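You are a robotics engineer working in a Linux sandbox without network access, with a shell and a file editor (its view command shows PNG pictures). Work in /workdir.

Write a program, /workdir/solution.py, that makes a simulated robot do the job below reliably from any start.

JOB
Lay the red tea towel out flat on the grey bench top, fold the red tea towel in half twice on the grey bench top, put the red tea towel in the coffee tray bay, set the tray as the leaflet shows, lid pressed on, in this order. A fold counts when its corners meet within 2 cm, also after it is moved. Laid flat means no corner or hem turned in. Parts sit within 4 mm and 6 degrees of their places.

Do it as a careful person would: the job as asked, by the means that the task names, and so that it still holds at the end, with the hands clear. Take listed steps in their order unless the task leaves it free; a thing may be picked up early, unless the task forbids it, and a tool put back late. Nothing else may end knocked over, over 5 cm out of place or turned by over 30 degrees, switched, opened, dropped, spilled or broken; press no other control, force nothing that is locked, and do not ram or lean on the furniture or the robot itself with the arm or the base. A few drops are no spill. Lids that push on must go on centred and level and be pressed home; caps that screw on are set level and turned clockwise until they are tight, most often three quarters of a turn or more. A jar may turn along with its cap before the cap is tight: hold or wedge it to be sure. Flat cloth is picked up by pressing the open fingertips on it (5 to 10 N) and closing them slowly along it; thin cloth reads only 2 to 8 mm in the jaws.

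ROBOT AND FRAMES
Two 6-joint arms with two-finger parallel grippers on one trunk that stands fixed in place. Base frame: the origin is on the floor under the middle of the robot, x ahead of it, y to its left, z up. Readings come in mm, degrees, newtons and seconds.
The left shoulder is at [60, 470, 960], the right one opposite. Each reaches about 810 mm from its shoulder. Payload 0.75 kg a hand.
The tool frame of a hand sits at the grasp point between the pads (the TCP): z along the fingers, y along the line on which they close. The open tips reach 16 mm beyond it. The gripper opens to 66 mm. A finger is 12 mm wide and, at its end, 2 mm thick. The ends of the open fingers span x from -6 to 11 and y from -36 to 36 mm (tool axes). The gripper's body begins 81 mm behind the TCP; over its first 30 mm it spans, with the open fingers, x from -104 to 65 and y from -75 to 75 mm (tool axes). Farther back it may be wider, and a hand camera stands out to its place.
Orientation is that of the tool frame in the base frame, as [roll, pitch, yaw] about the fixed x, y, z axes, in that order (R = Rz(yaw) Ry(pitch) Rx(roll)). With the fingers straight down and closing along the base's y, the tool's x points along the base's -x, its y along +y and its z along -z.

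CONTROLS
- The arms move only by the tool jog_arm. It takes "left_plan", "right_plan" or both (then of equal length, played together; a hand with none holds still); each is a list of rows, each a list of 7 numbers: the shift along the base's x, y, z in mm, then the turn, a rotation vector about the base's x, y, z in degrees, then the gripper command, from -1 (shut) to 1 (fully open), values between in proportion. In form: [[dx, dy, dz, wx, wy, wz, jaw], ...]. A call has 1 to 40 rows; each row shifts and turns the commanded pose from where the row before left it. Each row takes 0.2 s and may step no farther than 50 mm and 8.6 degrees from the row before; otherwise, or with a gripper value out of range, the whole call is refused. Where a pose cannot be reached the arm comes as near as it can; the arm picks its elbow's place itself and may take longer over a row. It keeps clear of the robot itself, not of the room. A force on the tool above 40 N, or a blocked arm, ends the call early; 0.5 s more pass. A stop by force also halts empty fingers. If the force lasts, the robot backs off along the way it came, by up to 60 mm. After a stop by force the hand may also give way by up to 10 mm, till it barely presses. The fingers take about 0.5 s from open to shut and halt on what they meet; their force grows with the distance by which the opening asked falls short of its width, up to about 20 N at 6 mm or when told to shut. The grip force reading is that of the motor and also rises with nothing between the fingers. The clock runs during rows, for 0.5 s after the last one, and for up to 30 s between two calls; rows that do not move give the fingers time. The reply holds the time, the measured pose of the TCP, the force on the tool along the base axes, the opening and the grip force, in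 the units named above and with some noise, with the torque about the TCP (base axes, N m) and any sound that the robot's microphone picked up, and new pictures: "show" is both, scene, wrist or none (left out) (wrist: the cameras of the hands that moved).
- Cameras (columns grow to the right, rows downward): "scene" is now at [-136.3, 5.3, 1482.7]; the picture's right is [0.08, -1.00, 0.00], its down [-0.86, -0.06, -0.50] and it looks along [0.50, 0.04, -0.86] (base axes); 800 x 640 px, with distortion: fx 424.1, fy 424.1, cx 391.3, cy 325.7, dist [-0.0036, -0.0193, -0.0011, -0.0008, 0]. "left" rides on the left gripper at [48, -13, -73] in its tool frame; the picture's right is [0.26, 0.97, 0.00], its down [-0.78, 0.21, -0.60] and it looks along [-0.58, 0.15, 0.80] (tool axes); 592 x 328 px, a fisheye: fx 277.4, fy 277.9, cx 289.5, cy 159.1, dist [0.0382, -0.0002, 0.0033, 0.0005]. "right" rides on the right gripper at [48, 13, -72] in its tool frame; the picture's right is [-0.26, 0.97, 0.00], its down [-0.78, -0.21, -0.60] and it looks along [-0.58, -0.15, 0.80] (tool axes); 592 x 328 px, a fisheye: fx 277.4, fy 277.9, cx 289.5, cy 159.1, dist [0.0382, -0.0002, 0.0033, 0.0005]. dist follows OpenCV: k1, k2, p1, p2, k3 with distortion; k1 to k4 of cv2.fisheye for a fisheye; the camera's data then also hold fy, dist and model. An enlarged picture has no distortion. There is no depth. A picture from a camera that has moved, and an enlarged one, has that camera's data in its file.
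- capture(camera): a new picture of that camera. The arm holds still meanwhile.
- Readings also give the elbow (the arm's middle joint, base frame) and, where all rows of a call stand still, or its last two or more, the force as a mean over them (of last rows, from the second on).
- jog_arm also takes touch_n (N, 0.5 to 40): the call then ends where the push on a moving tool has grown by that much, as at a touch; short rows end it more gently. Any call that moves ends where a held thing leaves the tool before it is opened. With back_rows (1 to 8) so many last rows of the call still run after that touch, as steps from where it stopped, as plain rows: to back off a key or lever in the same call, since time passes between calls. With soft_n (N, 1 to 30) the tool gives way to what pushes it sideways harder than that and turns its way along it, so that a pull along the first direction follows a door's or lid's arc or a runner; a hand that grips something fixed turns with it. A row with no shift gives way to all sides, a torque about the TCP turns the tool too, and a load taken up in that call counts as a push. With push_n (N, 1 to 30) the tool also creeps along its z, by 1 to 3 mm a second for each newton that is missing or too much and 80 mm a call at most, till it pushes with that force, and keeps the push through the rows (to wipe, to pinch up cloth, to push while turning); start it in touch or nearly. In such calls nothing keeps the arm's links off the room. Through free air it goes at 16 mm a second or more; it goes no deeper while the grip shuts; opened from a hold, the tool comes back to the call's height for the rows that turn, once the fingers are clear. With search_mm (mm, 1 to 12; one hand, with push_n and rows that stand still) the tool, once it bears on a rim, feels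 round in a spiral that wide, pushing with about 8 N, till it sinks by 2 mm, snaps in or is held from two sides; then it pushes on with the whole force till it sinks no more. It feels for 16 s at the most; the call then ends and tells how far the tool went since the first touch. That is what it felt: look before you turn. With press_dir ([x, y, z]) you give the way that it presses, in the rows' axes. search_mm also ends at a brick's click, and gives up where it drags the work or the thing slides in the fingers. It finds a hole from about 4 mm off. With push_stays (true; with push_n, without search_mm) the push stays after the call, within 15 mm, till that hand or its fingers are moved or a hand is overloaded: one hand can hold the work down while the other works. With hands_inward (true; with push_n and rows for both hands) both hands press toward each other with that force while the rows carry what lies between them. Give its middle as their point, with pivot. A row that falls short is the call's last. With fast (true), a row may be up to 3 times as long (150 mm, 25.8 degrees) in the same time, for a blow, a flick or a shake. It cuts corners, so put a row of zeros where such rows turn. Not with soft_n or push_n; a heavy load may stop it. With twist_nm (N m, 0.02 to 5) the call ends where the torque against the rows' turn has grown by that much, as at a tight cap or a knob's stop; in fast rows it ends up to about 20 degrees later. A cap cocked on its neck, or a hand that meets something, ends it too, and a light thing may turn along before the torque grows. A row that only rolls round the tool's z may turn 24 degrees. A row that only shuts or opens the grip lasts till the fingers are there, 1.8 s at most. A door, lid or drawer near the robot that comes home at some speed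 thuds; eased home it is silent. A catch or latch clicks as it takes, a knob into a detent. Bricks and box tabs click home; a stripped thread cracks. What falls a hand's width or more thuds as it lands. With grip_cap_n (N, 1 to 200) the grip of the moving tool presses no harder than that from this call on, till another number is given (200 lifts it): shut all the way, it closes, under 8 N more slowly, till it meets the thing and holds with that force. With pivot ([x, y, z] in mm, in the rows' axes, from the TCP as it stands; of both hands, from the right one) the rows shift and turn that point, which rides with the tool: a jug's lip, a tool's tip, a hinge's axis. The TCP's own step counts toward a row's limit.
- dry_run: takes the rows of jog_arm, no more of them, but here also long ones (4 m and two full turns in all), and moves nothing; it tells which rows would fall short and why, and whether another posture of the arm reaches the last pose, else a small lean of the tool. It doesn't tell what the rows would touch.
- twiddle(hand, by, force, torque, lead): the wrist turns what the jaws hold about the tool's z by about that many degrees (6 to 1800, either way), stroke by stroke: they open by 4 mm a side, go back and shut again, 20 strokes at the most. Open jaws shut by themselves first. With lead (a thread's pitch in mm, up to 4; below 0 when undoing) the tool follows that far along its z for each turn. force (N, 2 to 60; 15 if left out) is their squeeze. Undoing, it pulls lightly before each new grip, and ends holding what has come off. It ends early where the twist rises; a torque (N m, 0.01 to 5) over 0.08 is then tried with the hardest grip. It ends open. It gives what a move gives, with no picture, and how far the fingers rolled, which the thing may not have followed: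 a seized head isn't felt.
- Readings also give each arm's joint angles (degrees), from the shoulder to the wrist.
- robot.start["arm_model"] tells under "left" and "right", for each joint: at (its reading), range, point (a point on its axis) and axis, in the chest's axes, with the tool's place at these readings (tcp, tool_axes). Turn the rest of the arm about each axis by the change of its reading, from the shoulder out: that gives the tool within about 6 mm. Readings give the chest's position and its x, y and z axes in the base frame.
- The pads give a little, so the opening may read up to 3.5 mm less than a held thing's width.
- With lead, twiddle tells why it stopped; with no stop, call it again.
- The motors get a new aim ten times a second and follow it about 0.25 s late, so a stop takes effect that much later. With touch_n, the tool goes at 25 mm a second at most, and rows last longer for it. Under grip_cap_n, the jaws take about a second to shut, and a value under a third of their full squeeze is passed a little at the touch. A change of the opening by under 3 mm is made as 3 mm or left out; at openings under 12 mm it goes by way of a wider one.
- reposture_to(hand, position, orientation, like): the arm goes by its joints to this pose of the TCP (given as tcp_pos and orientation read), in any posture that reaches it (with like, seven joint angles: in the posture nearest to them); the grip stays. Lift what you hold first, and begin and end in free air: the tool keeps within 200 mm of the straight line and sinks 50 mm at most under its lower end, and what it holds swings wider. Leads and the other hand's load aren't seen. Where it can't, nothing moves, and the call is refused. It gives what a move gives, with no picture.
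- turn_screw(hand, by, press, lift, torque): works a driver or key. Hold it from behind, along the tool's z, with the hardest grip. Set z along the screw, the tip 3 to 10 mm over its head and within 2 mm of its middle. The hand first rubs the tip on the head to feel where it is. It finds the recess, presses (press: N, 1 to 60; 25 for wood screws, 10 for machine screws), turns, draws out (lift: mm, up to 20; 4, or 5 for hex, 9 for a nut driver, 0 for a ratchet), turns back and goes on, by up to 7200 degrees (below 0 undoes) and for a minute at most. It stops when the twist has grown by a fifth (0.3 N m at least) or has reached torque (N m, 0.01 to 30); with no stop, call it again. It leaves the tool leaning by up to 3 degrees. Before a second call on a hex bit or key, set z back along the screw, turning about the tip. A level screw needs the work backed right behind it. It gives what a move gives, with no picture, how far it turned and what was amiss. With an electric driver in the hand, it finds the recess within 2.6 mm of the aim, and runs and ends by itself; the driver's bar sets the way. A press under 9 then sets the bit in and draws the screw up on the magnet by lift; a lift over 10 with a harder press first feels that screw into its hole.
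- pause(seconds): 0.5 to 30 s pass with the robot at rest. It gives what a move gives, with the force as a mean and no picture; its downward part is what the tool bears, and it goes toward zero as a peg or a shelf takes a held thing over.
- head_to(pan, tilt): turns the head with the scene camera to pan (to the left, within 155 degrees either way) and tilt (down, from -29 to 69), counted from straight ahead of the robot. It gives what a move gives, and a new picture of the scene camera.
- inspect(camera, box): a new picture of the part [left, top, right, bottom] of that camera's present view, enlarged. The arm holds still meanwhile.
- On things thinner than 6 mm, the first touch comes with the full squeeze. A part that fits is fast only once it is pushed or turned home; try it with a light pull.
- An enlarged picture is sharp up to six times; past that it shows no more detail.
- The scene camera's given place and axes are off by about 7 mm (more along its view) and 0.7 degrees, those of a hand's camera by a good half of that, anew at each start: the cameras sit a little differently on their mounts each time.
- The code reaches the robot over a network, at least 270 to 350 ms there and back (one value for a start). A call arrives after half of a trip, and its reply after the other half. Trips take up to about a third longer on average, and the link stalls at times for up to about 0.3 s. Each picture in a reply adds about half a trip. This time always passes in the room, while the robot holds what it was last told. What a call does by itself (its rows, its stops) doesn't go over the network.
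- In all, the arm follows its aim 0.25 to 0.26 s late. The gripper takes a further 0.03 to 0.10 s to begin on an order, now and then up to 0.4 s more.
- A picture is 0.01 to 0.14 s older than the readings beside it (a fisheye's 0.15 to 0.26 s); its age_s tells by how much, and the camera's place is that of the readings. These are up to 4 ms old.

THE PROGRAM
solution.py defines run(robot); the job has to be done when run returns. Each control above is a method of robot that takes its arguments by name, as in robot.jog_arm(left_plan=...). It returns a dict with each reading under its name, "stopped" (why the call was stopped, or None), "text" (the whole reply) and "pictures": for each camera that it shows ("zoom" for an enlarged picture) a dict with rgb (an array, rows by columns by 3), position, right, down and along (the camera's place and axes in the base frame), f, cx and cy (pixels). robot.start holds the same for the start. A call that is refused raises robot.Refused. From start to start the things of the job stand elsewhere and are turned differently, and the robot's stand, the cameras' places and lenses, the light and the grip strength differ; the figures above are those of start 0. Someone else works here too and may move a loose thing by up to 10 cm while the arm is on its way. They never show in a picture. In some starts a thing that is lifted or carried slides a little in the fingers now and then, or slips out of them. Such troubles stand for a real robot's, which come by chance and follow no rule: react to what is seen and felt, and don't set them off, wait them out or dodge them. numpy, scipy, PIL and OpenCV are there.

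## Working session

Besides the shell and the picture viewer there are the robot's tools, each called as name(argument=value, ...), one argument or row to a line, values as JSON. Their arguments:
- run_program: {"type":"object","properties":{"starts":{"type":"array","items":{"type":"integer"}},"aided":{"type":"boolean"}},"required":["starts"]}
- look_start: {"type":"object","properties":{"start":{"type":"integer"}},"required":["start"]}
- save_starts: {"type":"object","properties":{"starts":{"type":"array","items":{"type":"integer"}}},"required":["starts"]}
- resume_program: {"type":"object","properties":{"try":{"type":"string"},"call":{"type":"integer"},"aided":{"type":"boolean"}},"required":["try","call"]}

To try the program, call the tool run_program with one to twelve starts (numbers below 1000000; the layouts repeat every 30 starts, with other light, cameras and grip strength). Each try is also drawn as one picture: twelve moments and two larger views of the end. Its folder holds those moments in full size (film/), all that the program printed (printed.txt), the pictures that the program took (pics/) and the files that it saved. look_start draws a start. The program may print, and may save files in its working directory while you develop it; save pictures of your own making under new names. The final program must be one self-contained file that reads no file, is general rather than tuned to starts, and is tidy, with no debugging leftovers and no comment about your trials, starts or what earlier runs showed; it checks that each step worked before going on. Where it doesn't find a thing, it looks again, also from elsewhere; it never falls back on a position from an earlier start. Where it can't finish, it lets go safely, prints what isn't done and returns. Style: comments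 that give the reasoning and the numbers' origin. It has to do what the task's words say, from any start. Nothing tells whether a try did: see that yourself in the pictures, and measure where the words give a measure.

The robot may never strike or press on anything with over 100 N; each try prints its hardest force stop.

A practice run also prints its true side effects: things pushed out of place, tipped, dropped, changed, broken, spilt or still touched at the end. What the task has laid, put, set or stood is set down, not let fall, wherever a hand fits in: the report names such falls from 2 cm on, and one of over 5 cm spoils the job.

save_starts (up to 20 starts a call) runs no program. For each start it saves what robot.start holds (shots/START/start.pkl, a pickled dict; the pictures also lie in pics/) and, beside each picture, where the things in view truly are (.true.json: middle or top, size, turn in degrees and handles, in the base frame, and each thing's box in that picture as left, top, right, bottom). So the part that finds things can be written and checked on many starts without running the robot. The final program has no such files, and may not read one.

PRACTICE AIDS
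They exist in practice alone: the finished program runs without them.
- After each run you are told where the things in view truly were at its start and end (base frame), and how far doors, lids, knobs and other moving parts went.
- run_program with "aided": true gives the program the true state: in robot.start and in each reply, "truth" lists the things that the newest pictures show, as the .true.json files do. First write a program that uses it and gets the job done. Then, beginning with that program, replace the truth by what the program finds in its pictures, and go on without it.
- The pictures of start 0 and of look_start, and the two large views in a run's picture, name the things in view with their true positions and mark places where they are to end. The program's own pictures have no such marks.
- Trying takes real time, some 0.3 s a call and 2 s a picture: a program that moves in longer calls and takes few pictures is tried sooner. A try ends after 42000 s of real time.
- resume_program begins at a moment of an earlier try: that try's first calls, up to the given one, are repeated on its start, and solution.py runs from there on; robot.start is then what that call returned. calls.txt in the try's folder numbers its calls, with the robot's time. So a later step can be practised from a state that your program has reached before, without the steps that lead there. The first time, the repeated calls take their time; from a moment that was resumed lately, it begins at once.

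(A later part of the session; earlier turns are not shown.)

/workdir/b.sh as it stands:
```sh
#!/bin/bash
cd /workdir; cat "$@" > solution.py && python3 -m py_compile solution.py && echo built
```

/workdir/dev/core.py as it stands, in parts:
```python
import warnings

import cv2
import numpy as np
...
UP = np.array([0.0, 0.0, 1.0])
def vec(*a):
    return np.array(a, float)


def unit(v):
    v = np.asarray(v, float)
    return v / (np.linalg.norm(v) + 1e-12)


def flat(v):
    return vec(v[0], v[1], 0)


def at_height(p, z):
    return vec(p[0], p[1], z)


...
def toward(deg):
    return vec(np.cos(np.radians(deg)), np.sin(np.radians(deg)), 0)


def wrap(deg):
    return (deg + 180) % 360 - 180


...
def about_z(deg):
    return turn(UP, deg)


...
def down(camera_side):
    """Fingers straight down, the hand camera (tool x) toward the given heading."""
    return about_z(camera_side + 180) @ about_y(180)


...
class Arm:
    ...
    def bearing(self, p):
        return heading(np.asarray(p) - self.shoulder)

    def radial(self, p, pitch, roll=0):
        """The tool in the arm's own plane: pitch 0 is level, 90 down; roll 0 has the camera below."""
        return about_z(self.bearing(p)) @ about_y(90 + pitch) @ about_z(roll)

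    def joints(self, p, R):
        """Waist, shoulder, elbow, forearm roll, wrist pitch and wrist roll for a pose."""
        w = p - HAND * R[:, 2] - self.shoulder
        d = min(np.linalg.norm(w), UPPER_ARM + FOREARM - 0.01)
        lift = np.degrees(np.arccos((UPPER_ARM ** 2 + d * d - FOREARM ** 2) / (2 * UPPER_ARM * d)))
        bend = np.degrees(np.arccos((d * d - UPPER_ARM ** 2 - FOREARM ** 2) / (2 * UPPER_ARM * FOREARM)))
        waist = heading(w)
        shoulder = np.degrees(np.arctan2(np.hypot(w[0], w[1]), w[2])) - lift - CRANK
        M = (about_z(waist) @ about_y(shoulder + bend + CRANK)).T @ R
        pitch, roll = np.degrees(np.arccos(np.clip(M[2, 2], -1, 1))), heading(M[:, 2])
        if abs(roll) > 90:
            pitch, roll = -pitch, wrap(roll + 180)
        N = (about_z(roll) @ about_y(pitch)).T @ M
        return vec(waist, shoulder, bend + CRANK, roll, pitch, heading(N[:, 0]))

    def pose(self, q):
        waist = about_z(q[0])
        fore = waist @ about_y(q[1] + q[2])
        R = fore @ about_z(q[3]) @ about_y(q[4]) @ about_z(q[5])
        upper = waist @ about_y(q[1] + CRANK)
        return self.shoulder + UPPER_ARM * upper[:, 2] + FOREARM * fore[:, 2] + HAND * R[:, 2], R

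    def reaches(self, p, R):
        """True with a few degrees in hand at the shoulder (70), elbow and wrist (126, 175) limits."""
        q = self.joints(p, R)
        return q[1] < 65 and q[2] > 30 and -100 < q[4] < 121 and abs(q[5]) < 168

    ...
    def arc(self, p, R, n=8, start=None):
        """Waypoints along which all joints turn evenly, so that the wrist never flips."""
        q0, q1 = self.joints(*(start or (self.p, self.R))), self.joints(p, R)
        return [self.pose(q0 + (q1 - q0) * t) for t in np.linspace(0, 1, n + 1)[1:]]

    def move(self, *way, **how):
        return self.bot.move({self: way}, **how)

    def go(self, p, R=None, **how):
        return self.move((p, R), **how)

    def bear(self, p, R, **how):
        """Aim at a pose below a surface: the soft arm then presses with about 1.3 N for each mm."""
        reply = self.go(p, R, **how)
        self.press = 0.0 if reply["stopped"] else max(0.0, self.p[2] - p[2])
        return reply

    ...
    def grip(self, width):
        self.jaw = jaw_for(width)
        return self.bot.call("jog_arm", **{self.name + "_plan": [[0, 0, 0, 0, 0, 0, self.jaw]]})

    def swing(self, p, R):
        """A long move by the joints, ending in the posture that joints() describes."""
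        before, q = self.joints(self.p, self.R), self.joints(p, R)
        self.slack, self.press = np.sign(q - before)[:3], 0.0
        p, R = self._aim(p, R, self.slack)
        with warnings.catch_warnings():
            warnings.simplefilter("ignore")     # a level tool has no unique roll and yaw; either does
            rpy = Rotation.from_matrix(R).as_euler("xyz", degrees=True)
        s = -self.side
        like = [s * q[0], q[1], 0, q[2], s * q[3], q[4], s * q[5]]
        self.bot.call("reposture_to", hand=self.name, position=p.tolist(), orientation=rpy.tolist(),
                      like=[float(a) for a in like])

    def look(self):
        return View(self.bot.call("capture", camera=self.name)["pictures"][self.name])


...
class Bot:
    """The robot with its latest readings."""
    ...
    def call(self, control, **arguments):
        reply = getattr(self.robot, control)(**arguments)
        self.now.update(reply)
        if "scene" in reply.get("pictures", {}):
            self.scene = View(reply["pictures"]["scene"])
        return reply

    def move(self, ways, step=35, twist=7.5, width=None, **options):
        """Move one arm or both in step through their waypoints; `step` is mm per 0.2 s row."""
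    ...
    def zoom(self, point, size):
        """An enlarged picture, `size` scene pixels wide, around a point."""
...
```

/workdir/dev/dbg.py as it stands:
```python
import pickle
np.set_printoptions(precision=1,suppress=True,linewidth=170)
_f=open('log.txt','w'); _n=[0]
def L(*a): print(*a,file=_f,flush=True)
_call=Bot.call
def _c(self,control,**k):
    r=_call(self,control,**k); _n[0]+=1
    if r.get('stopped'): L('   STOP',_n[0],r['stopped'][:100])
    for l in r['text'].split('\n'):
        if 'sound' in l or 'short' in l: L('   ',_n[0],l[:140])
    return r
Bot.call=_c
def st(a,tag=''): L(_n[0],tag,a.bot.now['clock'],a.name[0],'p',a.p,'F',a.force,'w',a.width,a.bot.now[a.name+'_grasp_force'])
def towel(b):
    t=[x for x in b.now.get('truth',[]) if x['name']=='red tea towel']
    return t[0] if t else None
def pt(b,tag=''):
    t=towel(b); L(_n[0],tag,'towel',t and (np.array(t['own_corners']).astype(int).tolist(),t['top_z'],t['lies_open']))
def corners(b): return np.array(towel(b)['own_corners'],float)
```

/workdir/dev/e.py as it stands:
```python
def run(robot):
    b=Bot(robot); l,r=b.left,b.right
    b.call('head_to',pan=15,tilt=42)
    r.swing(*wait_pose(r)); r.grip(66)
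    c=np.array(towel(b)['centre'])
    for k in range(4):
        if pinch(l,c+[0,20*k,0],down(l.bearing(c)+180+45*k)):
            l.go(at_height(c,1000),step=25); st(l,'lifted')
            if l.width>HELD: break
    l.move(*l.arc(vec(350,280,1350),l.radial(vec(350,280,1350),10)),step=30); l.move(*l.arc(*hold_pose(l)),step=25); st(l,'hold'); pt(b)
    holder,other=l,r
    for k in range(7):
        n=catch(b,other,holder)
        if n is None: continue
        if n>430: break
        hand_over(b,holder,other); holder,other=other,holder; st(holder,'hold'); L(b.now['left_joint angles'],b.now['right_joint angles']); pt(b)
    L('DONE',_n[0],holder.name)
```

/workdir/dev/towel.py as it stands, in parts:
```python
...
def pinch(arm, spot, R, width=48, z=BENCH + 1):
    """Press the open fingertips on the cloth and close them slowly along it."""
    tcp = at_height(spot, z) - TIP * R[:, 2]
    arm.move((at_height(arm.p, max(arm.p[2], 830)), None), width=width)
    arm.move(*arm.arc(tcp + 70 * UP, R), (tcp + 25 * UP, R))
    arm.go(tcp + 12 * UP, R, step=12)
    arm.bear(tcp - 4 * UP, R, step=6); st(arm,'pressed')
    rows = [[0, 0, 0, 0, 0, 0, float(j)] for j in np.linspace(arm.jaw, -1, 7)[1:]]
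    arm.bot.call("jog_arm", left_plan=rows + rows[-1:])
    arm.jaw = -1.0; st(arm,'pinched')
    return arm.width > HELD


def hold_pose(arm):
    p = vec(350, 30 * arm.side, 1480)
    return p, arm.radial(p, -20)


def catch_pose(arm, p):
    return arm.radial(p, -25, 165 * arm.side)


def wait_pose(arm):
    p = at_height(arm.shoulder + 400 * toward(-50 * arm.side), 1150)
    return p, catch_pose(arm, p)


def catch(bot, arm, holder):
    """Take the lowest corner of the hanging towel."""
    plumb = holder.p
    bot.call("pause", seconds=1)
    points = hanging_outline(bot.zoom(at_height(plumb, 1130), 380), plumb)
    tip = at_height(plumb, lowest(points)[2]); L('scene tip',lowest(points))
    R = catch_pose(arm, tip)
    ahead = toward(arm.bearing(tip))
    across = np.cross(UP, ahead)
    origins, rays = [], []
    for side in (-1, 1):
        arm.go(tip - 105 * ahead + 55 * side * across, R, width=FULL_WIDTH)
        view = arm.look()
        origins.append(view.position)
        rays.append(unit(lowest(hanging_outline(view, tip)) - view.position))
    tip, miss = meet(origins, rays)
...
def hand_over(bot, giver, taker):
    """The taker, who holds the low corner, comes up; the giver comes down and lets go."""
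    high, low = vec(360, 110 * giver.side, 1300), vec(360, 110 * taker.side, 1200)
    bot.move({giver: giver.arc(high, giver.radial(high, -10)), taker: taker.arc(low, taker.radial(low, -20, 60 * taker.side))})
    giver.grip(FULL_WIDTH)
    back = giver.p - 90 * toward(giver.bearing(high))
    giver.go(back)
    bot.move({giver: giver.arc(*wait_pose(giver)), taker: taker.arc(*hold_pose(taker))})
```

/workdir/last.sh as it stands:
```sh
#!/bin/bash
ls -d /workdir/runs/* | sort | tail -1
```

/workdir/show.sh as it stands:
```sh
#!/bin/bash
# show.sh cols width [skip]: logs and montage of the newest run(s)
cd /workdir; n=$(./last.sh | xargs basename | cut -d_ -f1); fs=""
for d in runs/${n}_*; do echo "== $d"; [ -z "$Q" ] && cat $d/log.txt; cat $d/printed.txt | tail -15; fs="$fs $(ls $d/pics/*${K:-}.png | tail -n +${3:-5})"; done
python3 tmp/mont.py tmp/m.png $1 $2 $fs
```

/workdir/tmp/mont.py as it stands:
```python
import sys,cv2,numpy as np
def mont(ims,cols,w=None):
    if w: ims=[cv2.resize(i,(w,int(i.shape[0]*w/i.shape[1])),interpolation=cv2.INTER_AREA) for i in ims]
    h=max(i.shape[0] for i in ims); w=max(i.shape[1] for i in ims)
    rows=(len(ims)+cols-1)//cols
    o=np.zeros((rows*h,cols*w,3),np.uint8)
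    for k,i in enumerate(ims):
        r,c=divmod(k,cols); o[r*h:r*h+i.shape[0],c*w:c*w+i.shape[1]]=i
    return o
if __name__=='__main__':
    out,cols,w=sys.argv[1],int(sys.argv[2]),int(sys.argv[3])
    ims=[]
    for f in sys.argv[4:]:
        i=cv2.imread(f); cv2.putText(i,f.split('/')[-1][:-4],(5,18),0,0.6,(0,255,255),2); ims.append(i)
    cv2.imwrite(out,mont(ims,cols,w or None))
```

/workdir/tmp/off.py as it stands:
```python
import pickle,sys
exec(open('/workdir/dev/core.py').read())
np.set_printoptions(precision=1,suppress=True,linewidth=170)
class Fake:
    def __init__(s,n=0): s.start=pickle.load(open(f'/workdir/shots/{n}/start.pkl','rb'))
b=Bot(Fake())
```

run_program(
  starts=[0,2,3,16],
  aided=true,
)

```text
start 0: the program crashed; ended at 2 s after 2 calls; force stops 0; side effects: none; picture: runs/021_start0/film.png
truly, at the start (base frame, mm): red tea towel middle [454.0, 464.0, 760.0], its own corners [[468.0, 531.0, 741.0], [540.0, 422.0, 748.0], [477.0, 410.0, 784.0], [369.0, 550.0, 741.0]], 27% lying open; grey bench top top [625.0, 160.0, 740.0], turned -90.0 degrees; coffee tray bay top [445.0, 133.0, 745.0], turned -90.0 degrees; espresso cup middle [314.0, -205.0, 777.0], turned -88.0 degrees; espresso cup middle [398.0, -202.0, 777.0], turned -88.0 degrees; espresso cup middle [584.0, -310.0, 777.0], turned 0.0 degrees; espresso cup middle [396.0, -332.0, 775.0], turned -52.0 degrees; sugar pot middle [482.0, -199.0, 779.0], turned -88.0 degrees; milk flask middle [617.0, -209.0, 782.0], turned -23.0 degrees; sugar pot lid middle [485.0, -283.0, 762.0], turned -88.0 degrees; coffee tray middle [445.0, 50.0, 755.0], turned -90.0 degrees
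truly, at the end (base frame, mm): red tea towel middle [454.0, 464.0, 760.0], its own corners [[468.0, 531.0, 741.0], [540.0, 422.0, 748.0], [477.0, 410.0, 784.0], [369.0, 550.0, 741.0]], 27% lying open; grey bench top top [625.0, 160.0, 740.0], turned -90.0 degrees; coffee tray bay top [445.0, 133.0, 745.0], turned -90.0 degrees; espresso cup middle [314.0, -205.0, 777.0], turned -88.0 degrees; espresso cup middle [398.0, -202.0, 777.0], turned -88.0 degrees; espresso cup middle [584.0, -310.0, 777.0], turned 0.0 degrees; espresso cup middle [396.0, -332.0, 775.0], turned -52.0 degrees; sugar pot middle [482.0, -199.0, 779.0], turned -88.0 degrees; milk flask middle [617.0, -209.0, 782.0], turned -23.0 degrees; sugar pot lid middle [485.0, -283.0, 762.0], turned -88.0 degrees; coffee tray middle [445.0, 50.0, 755.0], turned -90.0 degrees
Traceback (most recent call last):
  File "solution.py", line 450, in run
    r.swing(*wait_pose(r)); r.grip(66)
    ~~~~~~~^^^^^^^^^^^^^^^
  File "solution.py", line 258, in swing
    self.bot.call("reposture_to", hand=self.name, position=p.tolist(), orientation=rpy.tolist(),
    ~~~~~~~~~~~~~^^^^^^^^^^^^^^^^^^^^^^^^^^^^^^^^^^^^^^^^^^^^^^^^^^^^^^^^^^^^^^^^^^^^^^^^^^^^^^^
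  File "solution.py", line 434, in _c
    r=_call(self,control,**k); _n[0]+=1
  File "solution.py", line 279, in call
    reply = getattr(self.robot, control)(**arguments)
Refused: it found no way there; nothing moved

start 2: the program crashed; ended at 2 s after 2 calls; force stops 0; side effects: none; picture: runs/021_start2/film.png
truly, at the start (base frame, mm): red tea towel middle [332.0, 327.0, 761.0], its own corners [[353.0, 397.0, 743.0], [428.0, 305.0, 763.0], [341.0, 194.0, 741.0], [248.0, 415.0, 741.0]], 26% lying open; grey bench top top [575.0, 10.0, 740.0], turned -90.0 degrees; coffee tray bay top [395.0, -17.0, 745.0], turned -90.0 degrees; espresso cup middle [280.0, -345.0, 777.0], turned -94.0 degrees; espresso cup middle [364.0, -351.0, 777.0], turned -94.0 degrees; espresso cup middle [275.0, -429.0, 777.0], turned -94.0 degrees; espresso cup middle [345.0, -438.0, 777.0], turned 4.0 degrees; sugar pot middle [448.0, -356.0, 779.0], turned -94.0 degrees; milk flask middle [535.0, -395.0, 786.0], turned 73.0 degrees; sugar pot lid middle [455.0, -427.0, 762.0], turned 178.0 degrees; coffee tray middle [395.0, -100.0, 755.0], turned -90.0 degrees; crockery board middle [397.0, -395.0, 744.0], turned -94.0 degrees; leaflet middle [705.0, -180.0, 873.0], turned -90.0 degrees
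truly, at the end (base frame, mm): red tea towel middle [332.0, 327.0, 761.0], its own corners [[353.0, 397.0, 743.0], [428.0, 305.0, 763.0], [341.0, 194.0, 741.0], [248.0, 415.0, 741.0]], 26% lying open; grey bench top top [575.0, 10.0, 740.0], turned -90.0 degrees; coffee tray bay top [395.0, -17.0, 745.0], turned -90.0 degrees; espresso cup middle [280.0, -345.0, 777.0], turned -94.0 degrees; espresso cup middle [364.0, -351.0, 777.0], turned -94.0 degrees; espresso cup middle [275.0, -429.0, 777.0], turned -94.0 degrees; espresso cup middle [345.0, -438.0, 777.0], turned 4.0 degrees; sugar pot middle [448.0, -356.0, 779.0], turned -94.0 degrees; milk flask middle [535.0, -395.0, 786.0], turned 73.0 degrees; sugar pot lid middle [455.0, -427.0, 762.0], turned 178.0 degrees; coffee tray middle [395.0, -100.0, 755.0], turned -90.0 degrees; crockery board middle [397.0, -395.0, 744.0], turned -94.0 degrees; leaflet middle [705.0, -180.0, 873.0], turned -90.0 degrees
Traceback (most recent call last):
  File "solution.py", line 450, in run
    r.swing(*wait_pose(r)); r.grip(66)
    ~~~~~~~^^^^^^^^^^^^^^^
  File "solution.py", line 258, in swing
    self.bot.call("reposture_to", hand=self.name, position=p.tolist(), orientation=rpy.tolist(),
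    ~~~~~~~~~~~~~^^^^^^^^^^^^^^^^^^^^^^^^^^^^^^^^^^^^^^^^^^^^^^^^^^^^^^^^^^^^^^^^^^^^^^^^^^^^^^^
  File "solution.py", line 434, in _c
    r=_call(self,control,**k); _n[0]+=1
  File "solution.py", line 279, in call
    reply = getattr(self.robot, control)(**arguments)
Refused: it found no way there; nothing moved

start 3: the program crashed; ended at 2 s after 2 calls; force stops 0; side effects: none; picture: runs/021_start3/film.png
truly, at the start (base frame, mm): red tea towel middle [438.0, 255.0, 762.0], its own corners [[495.0, 318.0, 759.0], [527.0, 190.0, 765.0], [367.0, 120.0, 741.0], [398.0, 354.0, 742.0]], 29% lying open; grey bench top top [625.0, -40.0, 740.0], turned -90.0 degrees; coffee tray bay top [445.0, -67.0, 745.0], turned -90.0 degrees; espresso cup middle [338.0, -392.0, 777.0], turned -92.0 degrees; espresso cup middle [422.0, -396.0, 777.0], turned -92.0 degrees; espresso cup middle [337.0, -486.0, 777.0], turned -120.0 degrees; espresso cup middle [419.0, -480.0, 777.0], turned -92.0 degrees; sugar pot middle [506.0, -399.0, 779.0], turned -92.0 degrees; milk flask middle [600.0, -443.0, 786.0], turned -97.0 degrees; sugar pot lid middle [503.0, -483.0, 762.0], turned -92.0 degrees; coffee tray middle [445.0, -150.0, 755.0], turned -90.0 degrees; crockery board middle [456.0, -439.0, 744.0], turned -92.0 degrees; leaflet middle [759.0, -237.0, 873.0], turned -91.0 degrees
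truly, at the end (base frame, mm): red tea towel middle [438.0, 255.0, 762.0], its own corners [[495.0, 318.0, 759.0], [527.0, 190.0, 765.0], [367.0, 120.0, 741.0], [398.0, 354.0, 742.0]], 29% lying open; grey bench top top [625.0, -40.0, 740.0], turned -90.0 degrees; coffee tray bay top [445.0, -67.0, 745.0], turned -90.0 degrees; espresso cup middle [338.0, -392.0, 777.0], turned -92.0 degrees; espresso cup middle [422.0, -396.0, 777.0], turned -92.0 degrees; espresso cup middle [337.0, -486.0, 777.0], turned -120.0 degrees; espresso cup middle [419.0, -480.0, 777.0], turned -92.0 degrees; sugar pot middle [506.0, -399.0, 779.0], turned -92.0 degrees; milk flask middle [600.0, -443.0, 786.0], turned -97.0 degrees; sugar pot lid middle [503.0, -483.0, 762.0], turned -92.0 degrees; coffee tray middle [445.0, -150.0, 755.0], turned -90.0 degrees; crockery board middle [456.0, -439.0, 744.0], turned -92.0 degrees; leaflet middle [759.0, -237.0, 873.0], turned -91.0 degrees
Traceback (most recent call last):
  File "solution.py", line 450, in run
    r.swing(*wait_pose(r)); r.grip(66)
    ~~~~~~~^^^^^^^^^^^^^^^
  File "solution.py", line 258, in swing
    self.bot.call("reposture_to", hand=self.name, position=p.tolist(), orientation=rpy.tolist(),
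    ~~~~~~~~~~~~~^^^^^^^^^^^^^^^^^^^^^^^^^^^^^^^^^^^^^^^^^^^^^^^^^^^^^^^^^^^^^^^^^^^^^^^^^^^^^^^
  File "solution.py", line 434, in _c
    r=_call(self,control,**k); _n[0]+=1
  File "solution.py", line 279, in call
    reply = getattr(self.robot, control)(**arguments)
Refused: it found no way there; nothing moved

start 16: the program crashed; ended at 2 s after 2 calls; force stops 0; side effects: none; picture: runs/021_start16/film.png
truly, at the start (base frame, mm): red tea towel middle [444.0, 357.0, 760.0], its own corners [[440.0, 426.0, 741.0], [535.0, 336.0, 753.0], [437.0, 191.0, 741.0], [344.0, 435.0, 741.0]], 30% lying open; grey bench top top [675.0, 110.0, 740.0], turned -90.0 degrees; coffee tray bay top [495.0, 83.0, 745.0], turned -90.0 degrees; espresso cup middle [363.0, -254.0, 777.0], turned -89.0 degrees; espresso cup middle [447.0, -253.0, 777.0], turned -89.0 degrees; espresso cup middle [364.0, -338.0, 777.0], turned -89.0 degrees; espresso cup middle [490.0, -333.0, 777.0], turned 130.0 degrees; sugar pot middle [531.0, -251.0, 779.0], turned -89.0 degrees; milk flask middle [662.0, -178.0, 778.0], turned 175.0 degrees; sugar pot lid middle [593.0, -338.0, 762.0], turned 79.0 degrees; coffee tray middle [495.0, 0.0, 755.0], turned -90.0 degrees; crockery board middle [483.0, -294.0, 744.0], turned -89.0 degrees; leaflet middle [805.0, -80.0, 873.0], turned -90.0 degrees
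truly, at the end (base frame, mm): red tea towel middle [444.0, 357.0, 760.0], its own corners [[440.0, 426.0, 741.0], [535.0, 336.0, 753.0], [437.0, 191.0, 741.0], [344.0, 435.0, 741.0]], 30% lying open; grey bench top top [675.0, 110.0, 740.0], turned -90.0 degrees; coffee tray bay top [495.0, 83.0, 745.0], turned -90.0 degrees; espresso cup middle [363.0, -254.0, 777.0], turned -89.0 degrees; espresso cup middle [447.0, -253.0, 777.0], turned -89.0 degrees; espresso cup middle [364.0, -338.0, 777.0], turned -89.0 degrees; espresso cup middle [490.0, -333.0, 777.0], turned 130.0 degrees; sugar pot middle [531.0, -251.0, 779.0], turned -89.0 degrees; milk flask middle [662.0, -178.0, 778.0], turned 175.0 degrees; sugar pot lid middle [593.0, -338.0, 762.0], turned 79.0 degrees; coffee tray middle [495.0, 0.0, 755.0], turned -90.0 degrees; crockery board middle [483.0, -294.0, 744.0], turned -89.0 degrees; leaflet middle [805.0, -80.0, 873.0], turned -90.0 degrees
Traceback (most recent call last):
  File "solution.py", line 450, in run
    r.swing(*wait_pose(r)); r.grip(66)
    ~~~~~~~^^^^^^^^^^^^^^^
  File "solution.py", line 258, in swing
    self.bot.call("reposture_to", hand=self.name, position=p.tolist(), orientation=rpy.tolist(),
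    ~~~~~~~~~~~~~^^^^^^^^^^^^^^^^^^^^^^^^^^^^^^^^^^^^^^^^^^^^^^^^^^^^^^^^^^^^^^^^^^^^^^^^^^^^^^^
  File "solution.py", line 434, in _c
    r=_call(self,control,**k); _n[0]+=1
  File "solution.py", line 279, in call
    reply = getattr(self.robot, control)(**arguments)
Refused: it found no way there; nothing moved
```

```bash
cd /workdir && ./show.sh 6 290 5 | cut -c1-200
```

```text
== runs/021_start0
  File "solution.py", line 258, in swing
    self.bot.call("reposture_to", hand=self.name, position=p.tolist(), orientation=rpy.tolist(),
    ~~~~~~~~~~~~~^^^^^^^^^^^^^^^^^^^^^^^^^^^^^^^^^^^^^^^^^^^^^^^^^^^^^^^^^^^^^^^^^^^^^^^^^^^^^^^
                  like=[float(a) for a in like])
                  ^^^^^^^^^^^^^^^^^^^^^^^^^^^^^^
  File "solution.py", line 434, in _c
    r=_call(self,control,**k); _n[0]+=1
  File "solution.py", line 279, in call
    reply = getattr(self.robot, control)(**arguments)
           ~~~~~~~~~~~~^^
Refused: it found no way there; nothing moved
== runs/021_start16
  File "solution.py", line 258, in swing
    self.bot.call("reposture_to", hand=self.name, position=p.tolist(), orientation=rpy.tolist(),
    ~~~~~~~~~~~~~^^^^^^^^^^^^^^^^^^^^^^^^^^^^^^^^^^^^^^^^^^^^^^^^^^^^^^^^^^^^^^^^^^^^^^^^^^^^^^^
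                  like=[float(a) for a in like])
                  ^^^^^^^^^^^^^^^^^^^^^^^^^^^^^^
  File "solution.py", line 434, in _c
    r=_call(self,control,**k); _n[0]+=1
  File "solution.py", line 279, in call
    reply = getattr(self.robot, control)(**arguments)
           ~~~~~~~~~~~~^^
Refused: it found no way there; nothing moved
== runs/021_start2
  File "solution.py", line 258, in swing
    self.bot.call("reposture_to", hand=self.name, position=p.tolist(), orientation=rpy.tolist(),
    ~~~~~~~~~~~~~^^^^^^^^^^^^^^^^^^^^^^^^^^^^^^^^^^^^^^^^^^^^^^^^^^^^^^^^^^^^^^^^^^^^^^^^^^^^^^^
                  like=[float(a) for a in like])
                  ^^^^^^^^^^^^^^^^^^^^^^^^^^^^^^
  File "solution.py", line 434, in _c
    r=_call(self,control,**k); _n[0]+=1
  File "solution.py", line 279, in call
    reply = getattr(self.robot, control)(**arguments)
           ~~~~~~~~~~~~^^
Refused: it found no way there; nothing moved
== runs/021_start3
  File "solution.py", line 258, in swing
    self.bot.call("reposture_to", hand=self.name, position=p.tolist(), orientation=rpy.tolist(),
    ~~~~~~~~~~~~~^^^^^^^^^^^^^^^^^^^^^^^^^^^^^^^^^^^^^^^^^^^^^^^^^^^^^^^^^^^^^^^^^^^^^^^^^^^^^^^
                  like=[float(a) for a in like])
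                  ^^^^^^^^^^^^^^^^^^^^^^^^^^^^^^
  File "solution.py", line 434, in _c
    r=_call(self,control,**k); _n[0]+=1
  File "solution.py", line 279, in call
    reply = getattr(self.robot, control)(**arguments)
           ~~~~~~~~~~~~^^
Refused: it found no way there; nothing movedTraceback (most recent call last):
  File "/workdir/tmp/mont.py", line 15, in <module>
    cv2.imwrite(out,mont(ims,cols,w or None))
                    ~~~~^^^^^^^^^^^^^^^^^^^^
  File "/workdir/tmp/mont.py", line 4, in mont
    h=max(i.shape[0] for i in ims); w=max(i.shape[1] for i in ims)
ValueError: max() iterable argument is empty
```

```bash
cd /workdir && cat > dev/wrap.py <<'E'
_run=run
def run(robot):
    try: _run(robot)
    except Exception:
        import traceback; L(traceback.format_exc()[-900:])
E
sed -i 's/r.swing(\*wait_pose(r)); r.grip(66)/r.move(*r.arc(*wait_pose(r)),width=66); L(b.now["right_joint angles"],r.joints(*wait_pose(r)))/' dev/e.py; ./b.sh dev/core.py dev/towel.py dev/dbg.py dev/e.py dev/wrap.py
```

```text
built
```

run_program(
  starts=[2],
  aided=true,
)

```text
start 2: the program ran to its end; ended at 59 s after 24 calls; force stops 0; side effects: ct towel is still touched; picture: runs/022_start2/film.png
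truly, at the start (base frame, mm): red tea towel middle [332.0, 327.0, 761.0], its own corners [[353.0, 397.0, 743.0], [428.0, 305.0, 763.0], [341.0, 194.0, 741.0], [248.0, 415.0, 741.0]], 26% lying open; grey bench top top [575.0, 10.0, 740.0], turned -90.0 degrees; coffee tray bay top [395.0, -17.0, 745.0], turned -90.0 degrees; espresso cup middle [280.0, -345.0, 777.0], turned -94.0 degrees; espresso cup middle [364.0, -351.0, 777.0], turned -94.0 degrees; espresso cup middle [275.0, -429.0, 777.0], turned -94.0 degrees; espresso cup middle [345.0, -438.0, 777.0], turned 4.0 degrees; sugar pot middle [448.0, -356.0, 779.0], turned -94.0 degrees; milk flask middle [535.0, -395.0, 786.0], turned 73.0 degrees; sugar pot lid middle [455.0, -427.0, 762.0], turned 178.0 degrees; coffee tray middle [395.0, -100.0, 755.0], turned -90.0 degrees; crockery board middle [397.0, -395.0, 744.0], turned -94.0 degrees; leaflet middle [705.0, -180.0, 873.0], turned -90.0 degrees
truly, at the end (base frame, mm): red tea towel middle [375.0, -1.0, 1398.0], its own corners [[393.0, 81.0, 1422.0], [406.0, -41.0, 1260.0], [374.0, 8.0, 1207.0], [403.0, 3.0, 1396.0]], 11% lying open; grey bench top top [575.0, 10.0, 740.0], turned -90.0 degrees; coffee tray bay top [395.0, -17.0, 745.0], turned -90.0 degrees; espresso cup middle [280.0, -345.0, 777.0], turned -94.0 degrees; espresso cup middle [364.0, -351.0, 777.0], turned -94.0 degrees; espresso cup middle [275.0, -429.0, 777.0], turned -94.0 degrees; espresso cup middle [345.0, -438.0, 777.0], turned 4.0 degrees; sugar pot middle [448.0, -356.0, 779.0], turned -94.0 degrees; milk flask middle [535.0, -395.0, 786.0], turned 73.0 degrees; sugar pot lid middle [455.0, -427.0, 762.0], turned 178.0 degrees; coffee tray middle [395.0, -100.0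, 755.0], turned -90.0 degrees; leaflet middle [705.0, -180.0, 873.0], turned -90.0 degrees; crockery board middle [397.0, -395.0, 744.0], turned -94.0 degrees
```

```bash
cd /workdir && ./show.sh 6 290 5 | cut -c1-200
```

```text
== runs/022_start2
    2 right hand out of reach, approached as far as the arm can: row 24 (row 24: the arm can't take that pose from this posture; short by 4.0 mm a
[51.2, 0.8, 0.0, 112.3, -34.1, 2.0, -39.4] [  50.   -12.2  144.1    0.   -66.9 -165. ]
6 pressed 15.8 l p [334.2 326.3 760.2] F [-5.2  2.3 28.4] w 47.9 0.1
7 pinched 23.5 l p [335.8 322.7 760.1] F [-6.1  1.2 25.8] w 2.8 8.6
   STOP 8 stopped in row 5 (left hand): the held thing left the tool; the commanded pose is now the measured o
8 lifted 25.7 l p [326.  331.7 839.1] F [-3.1  1.2  0.2] w 0.0 0.0
12 pressed 32.8 l p [335.5 344.5 760.4] F [-2.8  1.4 24.3] w 47.2 0.1
13 pinched 40.4 l p [336.1 342.4 759.4] F [ 1.  -1.1 21.6] w 3.8 11.3
14 lifted 43.5 l p [ 327.2  333.  1000.8] F [ 0.8  1.2 -3. ] w 3.1 9.4
16 hold 51.9 l p [ 353.    29.5 1476.4] F [-4.8  3.8 -6. ] w 3.1 10.3
16  towel ([[393, 81, 1419], [408, -47, 1259], [368, -4, 1205], [402, 3, 1394]], 1522.0, 0.12)
scene tip [ 353.3    8.8 1229.6]
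    19 right hand out of reach, approached as far as the arm can: row 1 (row 1: the arm can't take that pose from this posture; short by 11.0 mm an
    21 right hand out of reach, approached as far as the arm can: row 1 (row 1: the arm can't take that pose from this posture; short by 15.0 mm an
tip [ 373.4 -155.5 1066.6] miss 0.1 true [ 374.    8. 1207.] length 410
    23 right hand out of reach, approached as far as the arm can: row 1 (row 1: the arm can't take that pose from this posture; short by 10.0 mm an
Traceback (most recent call last):
  File "solution.py", line 466, in run
    try: _run(robot)
         ~~~~^^^^^^^
  File "solution.py", line 459, in run
    n=catch(b,other,holder)
  File "solution.py", line 406, in catch
    grasp = low + across * ((band.min() + band.max()) / 2 - low @ across) + 20 * UP - 4 * ahead
                             ~~~~~~~~^^
ValueError: zero-size array to reduction operation minimum which has no identity
```

View /workdir/tmp/m.png

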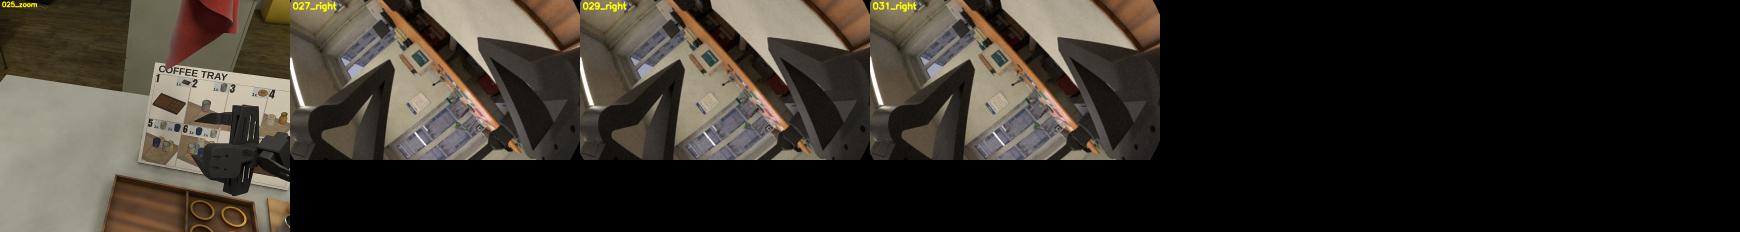

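```bash
cd /workdir
python3 - <<'E'
s=open('/workdir/dev/core.py').read()
s=s.replace("""        if abs(roll) > 90:
            pitch, roll = -pitch, wrap(roll + 180)
""","")
s=s.replace("return q[1] < 65 and q[2] > 30 and -100 < q[4] < 121 and abs(q[5]) < 168","return q[1] < 66 and q[2] > 28 and abs(q[3]) < 168 and 8 < q[4] < 121 and abs(q[5]) < 168")
i=s.index("    def swing("); j=s.index("    def look(")
s=s[:i]+"""    def swing(self, p, R, **how):
        return self.move(*self.arc(p, R), **how)

"""+s[j:]
s=s.replace("import warnings\n\n","")
open('/workdir/dev/core.py','w').write(s)
s=open('/workdir/dev/towel.py').read()
s=s.replace("return arm.radial(p, -25, 165 * arm.side)","return about_z(28 * arm.side) @ arm.radial(p, -25, 180)")
s=s.replace("""    p = vec(350, 30 * arm.side, 1480)
    return p, arm.radial(p, -20)""","""    p = vec(350, 30 * arm.side, 1480)
    return p, arm.radial(p, -15)""")
s=s.replace("ahead = toward(arm.bearing(tip))","ahead = unit(flat(R[:, 2]))")
s=s.replace("400 * toward(-50 * arm.side), 1150)","440 * toward(-45 * arm.side), 1150)")
s=s.replace("""    arm.go(tcp + 12 * UP, R, step=12)
    arm.bear(tcp - 4 * UP, R, step=6); st(arm,'pressed')
    rows = [[0, 0, 0, 0, 0, 0, float(j)] for j in np.linspace(arm.jaw, -1, 7)[1:]]
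    arm.bot.call("jog_arm", left_plan=rows + rows[-1:])
""","""    arm.go(tcp + 8 * UP, R, step=12)
    rows = [[0, 0, 0, 0, 0, 0, float(j)] for j in [arm.jaw] * 7 + list(np.linspace(arm.jaw, -1, 7)[1:]) + [-1]]
    arm.bot.call("jog_arm", left_plan=rows, push_n=6, press_dir=[0, 0, -1])
""")
s=s.replace("""giver.arc(high, giver.radial(high, -10)), taker: taker.arc(low, taker.radial(low, -20, 60 * taker.side))""","""giver.arc(high, giver.radial(high, 15)), taker: taker.arc(low, taker.radial(low, 35, 60 * taker.side))""")
open('/workdir/dev/towel.py','w').write(s)
E
cat > tmp/t.py <<'E'
exec(open('tmp/off.py').read()); exec(open('dev/towel.py').read())
for a in (b.right,b.left):
    print(a.name,a.joints(*wait_pose(a)),a.joints(*hold_pose(a)))
    for z in (1000,1250):
      for y in (-60,60):
        tip=vec(350,y,z); R=catch_pose(a,tip); ah=unit(flat(R[:,2])); ac=np.cross(UP,ah)
        print([a.joints(p,R)[1:].round().tolist() for p in (tip-105*ah+55*ac,tip-105*ah-55*ac,tip-25*UP)])
    low=vec(360,110*a.side,1200); high=vec(360,110*a.side,1300)
    print(a.joints(low,a.radial(low,35,60*a.side)),a.joints(high,a.radial(high,15)))
    q0,q1=a.joints(*wait_pose(a)),a.joints(high,a.radial(high,15))
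    print([a.pose(q0+(q1-q0)*t)[0].round().tolist() for t in np.linspace(0,1,6)])
    q0,q1=a.joints(vec(350,0,1030),catch_pose(a,vec(350,0,1030))),a.joints(low,a.radial(low,35,60*a.side))
    print([a.pose(q0+(q1-q0)*t)[0].round().tolist() for t in np.linspace(0,1,6)])
E
python3 tmp/t.py
```

```text
right [  61.9    0.7  129.5 -139.    77.5  -33.5] [56.6  6.  48.  -0.  21.   0. ]
[[31.0, 125.0, -125.0, 102.0, -22.0], [24.0, 144.0, -134.0, 107.0, -9.0], [37.0, 119.0, -142.0, 96.0, -16.0]]
[[39.0, 103.0, -133.0, 91.0, -29.0], [31.0, 123.0, -142.0, 95.0, -17.0], [47.0, 93.0, -145.0, 83.0, -24.0]]
[[-3.0, 111.0, -124.0, 74.0, -60.0], [-20.0, 129.0, -131.0, 65.0, -52.0], [3.0, 110.0, -137.0, 63.0, -44.0]]
[[13.0, 91.0, -126.0, 65.0, -60.0], [-1.0, 110.0, -135.0, 60.0, -48.0], [21.0, 84.0, -136.0, 55.0, -47.0]]
[ 50.2  -9.7  90.3  -0.   44.4 -60. ] [ 50.2 -13.5  86.9  -0.   31.7   0. ]
[[371.0, -159.0, 1150.0], [416.0, -205.0, 1141.0], [426.0, -216.0, 1124.0], [414.0, -187.0, 1134.0], [390.0, -139.0, 1192.0], [360.0, -110.0, 1300.0]]
[[350.0, 0.0, 1030.0], [421.0, -81.0, 1053.0], [441.0, -141.0, 1052.0], [426.0, -155.0, 1058.0], [396.0, -134.0, 1102.0], [360.0, -110.0, 1200.0]]
left [-61.9   0.7 129.5 139.   77.5  33.5] [-56.6   6.   48.    0.   21.   -0. ]
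[[31.0, 123.0, 142.0, 95.0, 17.0], [39.0, 103.0, 133.0, 91.0, 29.0], [47.0, 93.0, 145.0, 83.0, 24.0]]
[[24.0, 144.0, 134.0, 107.0, 9.0], [31.0, 125.0, 125.0, 102.0, 22.0], [37.0, 119.0, 142.0, 96.0, 16.0]]
[[-1.0, 110.0, 135.0, 60.0, 48.0], [13.0, 91.0, 126.0, 65.0, 60.0], [21.0, 84.0, 136.0, 55.0, 47.0]]
[[-20.0, 129.0, 131.0, 65.0, 52.0], [-3.0, 111.0, 124.0, 74.0, 60.0], [3.0, 110.0, 137.0, 63.0, 44.0]]
[-50.2  -9.7  90.3   0.   44.4  60. ] [-50.2 -13.5  86.9   0.   31.7  -0. ]
[[371.0, 159.0, 1150.0], [416.0, 205.0, 1141.0], [426.0, 216.0, 1124.0], [414.0, 187.0, 1134.0], [390.0, 139.0, 1192.0], [360.0, 110.0, 1300.0]]
[[350.0, -0.0, 1030.0], [421.0, 81.0, 1053.0], [441.0, 141.0, 1052.0], [426.0, 155.0, 1058.0], [396.0, 134.0, 1102.0], [360.0, 110.0, 1200.0]]
```

```bash
cd /workdir && sed -i 's/about_z(28 \* arm.side)/about_z(20 * arm.side)/; s/440 \* toward(-45 \* arm.side)/420 * toward(-38 * arm.side)/' dev/towel.py && ./b.sh dev/core.py dev/towel.py dev/dbg.py dev/e.py dev/wrap.py
```

```text
built
```

run_program(
  starts=[2],
  aided=true,
)

```text
start 2: the program ran to its end; ended at 92 s after 43 calls; force stops 0; side effects: ct towel is still touched; picture: runs/023_start2/film.png
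truly, at the start (base frame, mm): red tea towel middle [332.0, 327.0, 761.0], its own corners [[353.0, 397.0, 743.0], [428.0, 305.0, 763.0], [341.0, 194.0, 741.0], [248.0, 415.0, 741.0]], 26% lying open; grey bench top top [575.0, 10.0, 740.0], turned -90.0 degrees; coffee tray bay top [395.0, -17.0, 745.0], turned -90.0 degrees; espresso cup middle [280.0, -345.0, 777.0], turned -94.0 degrees; espresso cup middle [364.0, -351.0, 777.0], turned -94.0 degrees; espresso cup middle [275.0, -429.0, 777.0], turned -94.0 degrees; espresso cup middle [345.0, -438.0, 777.0], turned 4.0 degrees; sugar pot middle [448.0, -356.0, 779.0], turned -94.0 degrees; milk flask middle [535.0, -395.0, 786.0], turned 73.0 degrees; sugar pot lid middle [455.0, -427.0, 762.0], turned 178.0 degrees; coffee tray middle [395.0, -100.0, 755.0], turned -90.0 degrees; crockery board middle [397.0, -395.0, 744.0], turned -94.0 degrees; leaflet middle [705.0, -180.0, 873.0], turned -90.0 degrees
truly, at the end (base frame, mm): red tea towel middle [376.0, -14.0, 1242.0], its own corners [[413.0, -46.0, 1015.0], [399.0, -31.0, 1229.0], [357.0, -49.0, 1492.0], [395.0, -50.0, 1108.0]], 11% lying open; grey bench top top [575.0, 10.0, 740.0], turned -90.0 degrees; coffee tray bay top [395.0, -17.0, 745.0], turned -90.0 degrees; espresso cup middle [280.0, -345.0, 777.0], turned -94.0 degrees; espresso cup middle [364.0, -351.0, 777.0], turned -94.0 degrees; espresso cup middle [275.0, -429.0, 777.0], turned -94.0 degrees; espresso cup middle [345.0, -438.0, 777.0], turned 4.0 degrees; sugar pot middle [448.0, -356.0, 779.0], turned -94.0 degrees; milk flask middle [535.0, -395.0, 786.0], turned 73.0 degrees; sugar pot lid middle [455.0, -427.0, 762.0], turned 178.0 degrees; coffee tray middle [395.0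, -100.0, 755.0], turned -90.0 degrees; leaflet middle [705.0, -180.0, 873.0], turned -90.0 degrees
```

```bash
cd /workdir && ./show.sh 6 290 5 | cut -c1-200
```

```text
== runs/023_start2
[52.3, -5.2, 0.0, 136.6, -147.3, 74.1, -25.5] [  51.9   -5.2  136.7 -148.1   73.5  -25.9]
6 pinched 24.0 l p [331.8 327.  761. ] F [-2.5 -0.1  8.1] w 0.0 6.1
10 pinched 34.6 l p [338.6 344.5 761.5] F [-0.3 -0.7  7.8] w 3.1 26.8
11 lifted 37.4 l p [326.1 330.7 997.3] F [ 0.2  0.4 -2.8] w 2.8 26.9
13 hold 45.7 l p [ 352.4   29.1 1477.3] F [-2.5  5.2 -6.7] w 3.1 27.1
13  towel ([[448, 23, 1370], [408, -58, 1221], [348, -17, 1189], [399, -28, 1378]], 1503.0, 0.09)
scene tip [ 352.8   -5.4 1196.3]
tip [ 332.6   20.2 1197.7] miss 3.5 true [ 353.   -3. 1189.] length 280
low [ 333.    19.8 1190.8] width 30 grasp [ 326.7   21.2 1210.8]
25 caught 59.9 r p [ 325.8   22.2 1211.3] F [-1.1 -0.4 -0.9] w 1.8 26.7
  corner in tool [-19.   26.9  -4.8]
30 hold 76.0 r p [ 351.5  -29.  1475. ] F [-3.7 -5.7 -6.2] w 1.8 27.8
[51.9, -3.9, 0.0, 136.3, -148.0, 74.6, -25.1] [56.3, 5.9, 0.0, 48.8, 1.8, 21.0, -1.9]
30  towel ([[412, -30, 1012], [401, -27, 1226], [359, -49, 1490], [398, -49, 1106]], 1495.0, 0.11)
scene tip [ 355.2    4.5 1042.1]
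tip [ 379.   -13.4 1035.1] miss 17.1 true [ 411.  -36. 1014.] length 440
low [ 378.4  -13.9 1015.3] width 40 grasp [ 370.7  -17.  1035.3]
42 caught 91.1 l p [ 370.4  -16.2 1034.9] F [ 1.2 -2.5  0.2] w 1.8 28.1
  corner in tool [-40.   -5.4  38.7]
DONE 43 right
```

View /workdir/tmp/m.png

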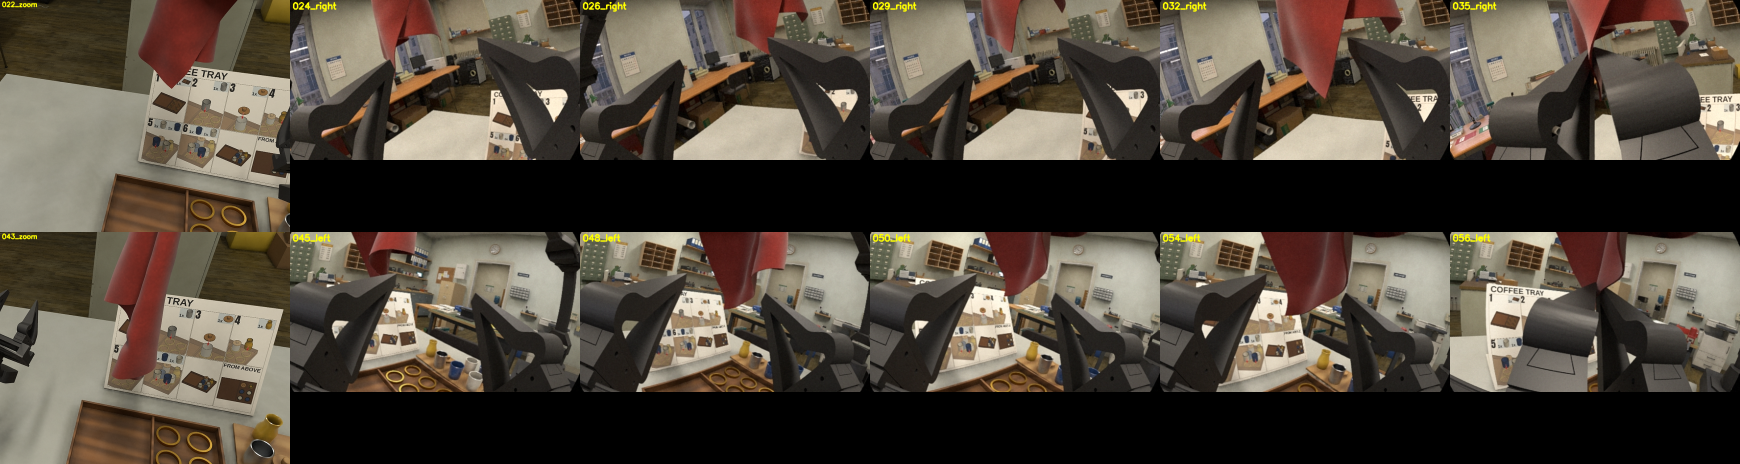

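```bash
cd /workdir
cat >> dev/towel.py <<'E'
def corner_pose(arm, p, pitch):
    return p, arm.radial(p, pitch, -90)


def draw_taut(bot, most):
    """Part the hands along y until the cloth pulls back; returns their distance with a little slack."""
    left = bot.left
    p, R = left.p, left.R
    left.go(p + vec(0, 12, 0), R, step=12)
    left.go(at_height(vec(p[0], bot.right.p[1] + most, 0), p[2]), R, step=5, touch_n=6)
    span = left.p[1] - bot.right.p[1]; st(left,'taut %.0f'%span); st(bot.right)
    return span


def lay_triangle(bot):
    left, right = bot.left, bot.right
    y = 100
    R = down(-100)
    mid = {right: vec(340, -30, 1230), left: vec(340, 200, 1230)}
    bot.move({left: left.arc(mid[left], left.radial(mid[left], 40)), right: right.arc(*corner_pose(right, mid[right], 35))})
    bot.move({left: left.arc(vec(325, y + 380, 1080), R), right: right.arc(*corner_pose(right, vec(325, y, 1080), 30))})
    span = draw_taut(bot, 480) - 8
    bot.zoom(vec(325,300,950),420); pt(bot,'taut')
    path = [(325, 1080), (325, 985), (350, 950), (440, 870), (520, 810), (545, 785)]
    bot.move({left: [(vec(x, y + span, z), R) for x, z in path],
              right: [corner_pose(right, vec(x, y, max(z, 860)), 28) for x, z in path]}, step=15)
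    st(left,'laid'); st(right); pt(bot)
    left.grip(30)
    left.move((left.p + vec(0, 40, 10), R), (left.p + vec(0, 40, 100), R))
    park(left)


def park(arm):
    p = vec(300, 720 * arm.side, 1050)
    arm.swing(p, down(arm.bearing(p) + 180))


E
cat > dev/e.py <<'E'
def run(robot):
    b=Bot(robot); l,r=b.left,b.right; b.call('capture',camera='scene')
    lay_triangle(b); b.zoom(vec(430,350,740),330); pt(b)
E
./b.sh dev/core.py dev/towel.py dev/dbg.py dev/e.py dev/wrap.py
```

```text
built
```

resume_program(
  try="runs/023_start2",
  call=43,
  aided=true,
)

```text
start 2: the program ran to its end; ended at 125 s after 11 calls; force stops 0; side effects: ct towel is still touched; picture: runs/024_start2/film.png
truly, at the start (base frame, mm): red tea towel middle [332.0, 327.0, 761.0], its own corners [[353.0, 397.0, 743.0], [428.0, 305.0, 763.0], [341.0, 194.0, 741.0], [248.0, 415.0, 741.0]], 26% lying open; grey bench top top [575.0, 10.0, 740.0], turned -90.0 degrees; coffee tray bay top [395.0, -17.0, 745.0], turned -90.0 degrees; espresso cup middle [280.0, -345.0, 777.0], turned -94.0 degrees; espresso cup middle [364.0, -351.0, 777.0], turned -94.0 degrees; espresso cup middle [275.0, -429.0, 777.0], turned -94.0 degrees; espresso cup middle [345.0, -438.0, 777.0], turned 4.0 degrees; sugar pot middle [448.0, -356.0, 779.0], turned -94.0 degrees; milk flask middle [535.0, -395.0, 786.0], turned 73.0 degrees; sugar pot lid middle [455.0, -427.0, 762.0], turned 178.0 degrees; coffee tray middle [395.0, -100.0, 755.0], turned -90.0 degrees; crockery board middle [397.0, -395.0, 744.0], turned -94.0 degrees; leaflet middle [705.0, -180.0, 873.0], turned -90.0 degrees
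truly, at the end (base frame, mm): red tea towel middle [559.0, 234.0, 760.0], its own corners [[581.0, 437.0, 760.0], [484.0, 177.0, 741.0], [556.0, 91.0, 873.0], [536.0, 294.0, 742.0]], 35% lying open; coffee tray bay top [395.0, -17.0, 745.0], turned -90.0 degrees; espresso cup middle [280.0, -345.0, 777.0], turned -94.0 degrees; espresso cup middle [364.0, -351.0, 777.0], turned -94.0 degrees; espresso cup middle [275.0, -429.0, 777.0], turned -94.0 degrees; espresso cup middle [345.0, -438.0, 777.0], turned 4.0 degrees; sugar pot middle [448.0, -356.0, 779.0], turned -94.0 degrees; milk flask middle [535.0, -395.0, 786.0], turned 73.0 degrees; sugar pot lid middle [455.0, -427.0, 762.0], turned 178.0 degrees; coffee tray middle [395.0, -100.0, 755.0], turned -90.0 degrees; leaflet middle [705.0, -180.0, 873.0], turned -90.0 degrees
```

```bash
cd /workdir && ./show.sh 3 580 1 | cut -c1-200
```

```text
== runs/024_start2
   STOP 5 stopped in row 8 (left hand): the force on the tool changed by as much as was asked; the commanded p
5 taut 380 108.8 l p [ 327.   492.4 1074.6] F [-0.9 -4.2  0.1] w 1.8 26.6
5  108.8 r p [ 299.5  112.9 1078.8] F [-0.4  2.2 -1.3] w 1.8 26.5
6 taut towel ([[344, 491, 1072], [392, 253, 878], [296, 105, 1083], [319, 401, 1003]], 1086.0, 0.18)
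7 laid 116.8 l p [542.5 464.7 786. ] F [-5.5 -3.3  2.1] w 1.8 26.9
7  116.8 r p [539.8 110.1 868.7] F [-8.4 -6.   1.3] w 1.8 27.0
7  towel ([[560, 464, 784], [489, 229, 741], [543, 102, 871], [523, 366, 744]], 871.0, 0.32)
11  towel ([[581, 437, 760], [484, 177, 741], [556, 91, 873], [536, 294, 742]], 873.0, 0.35)
```

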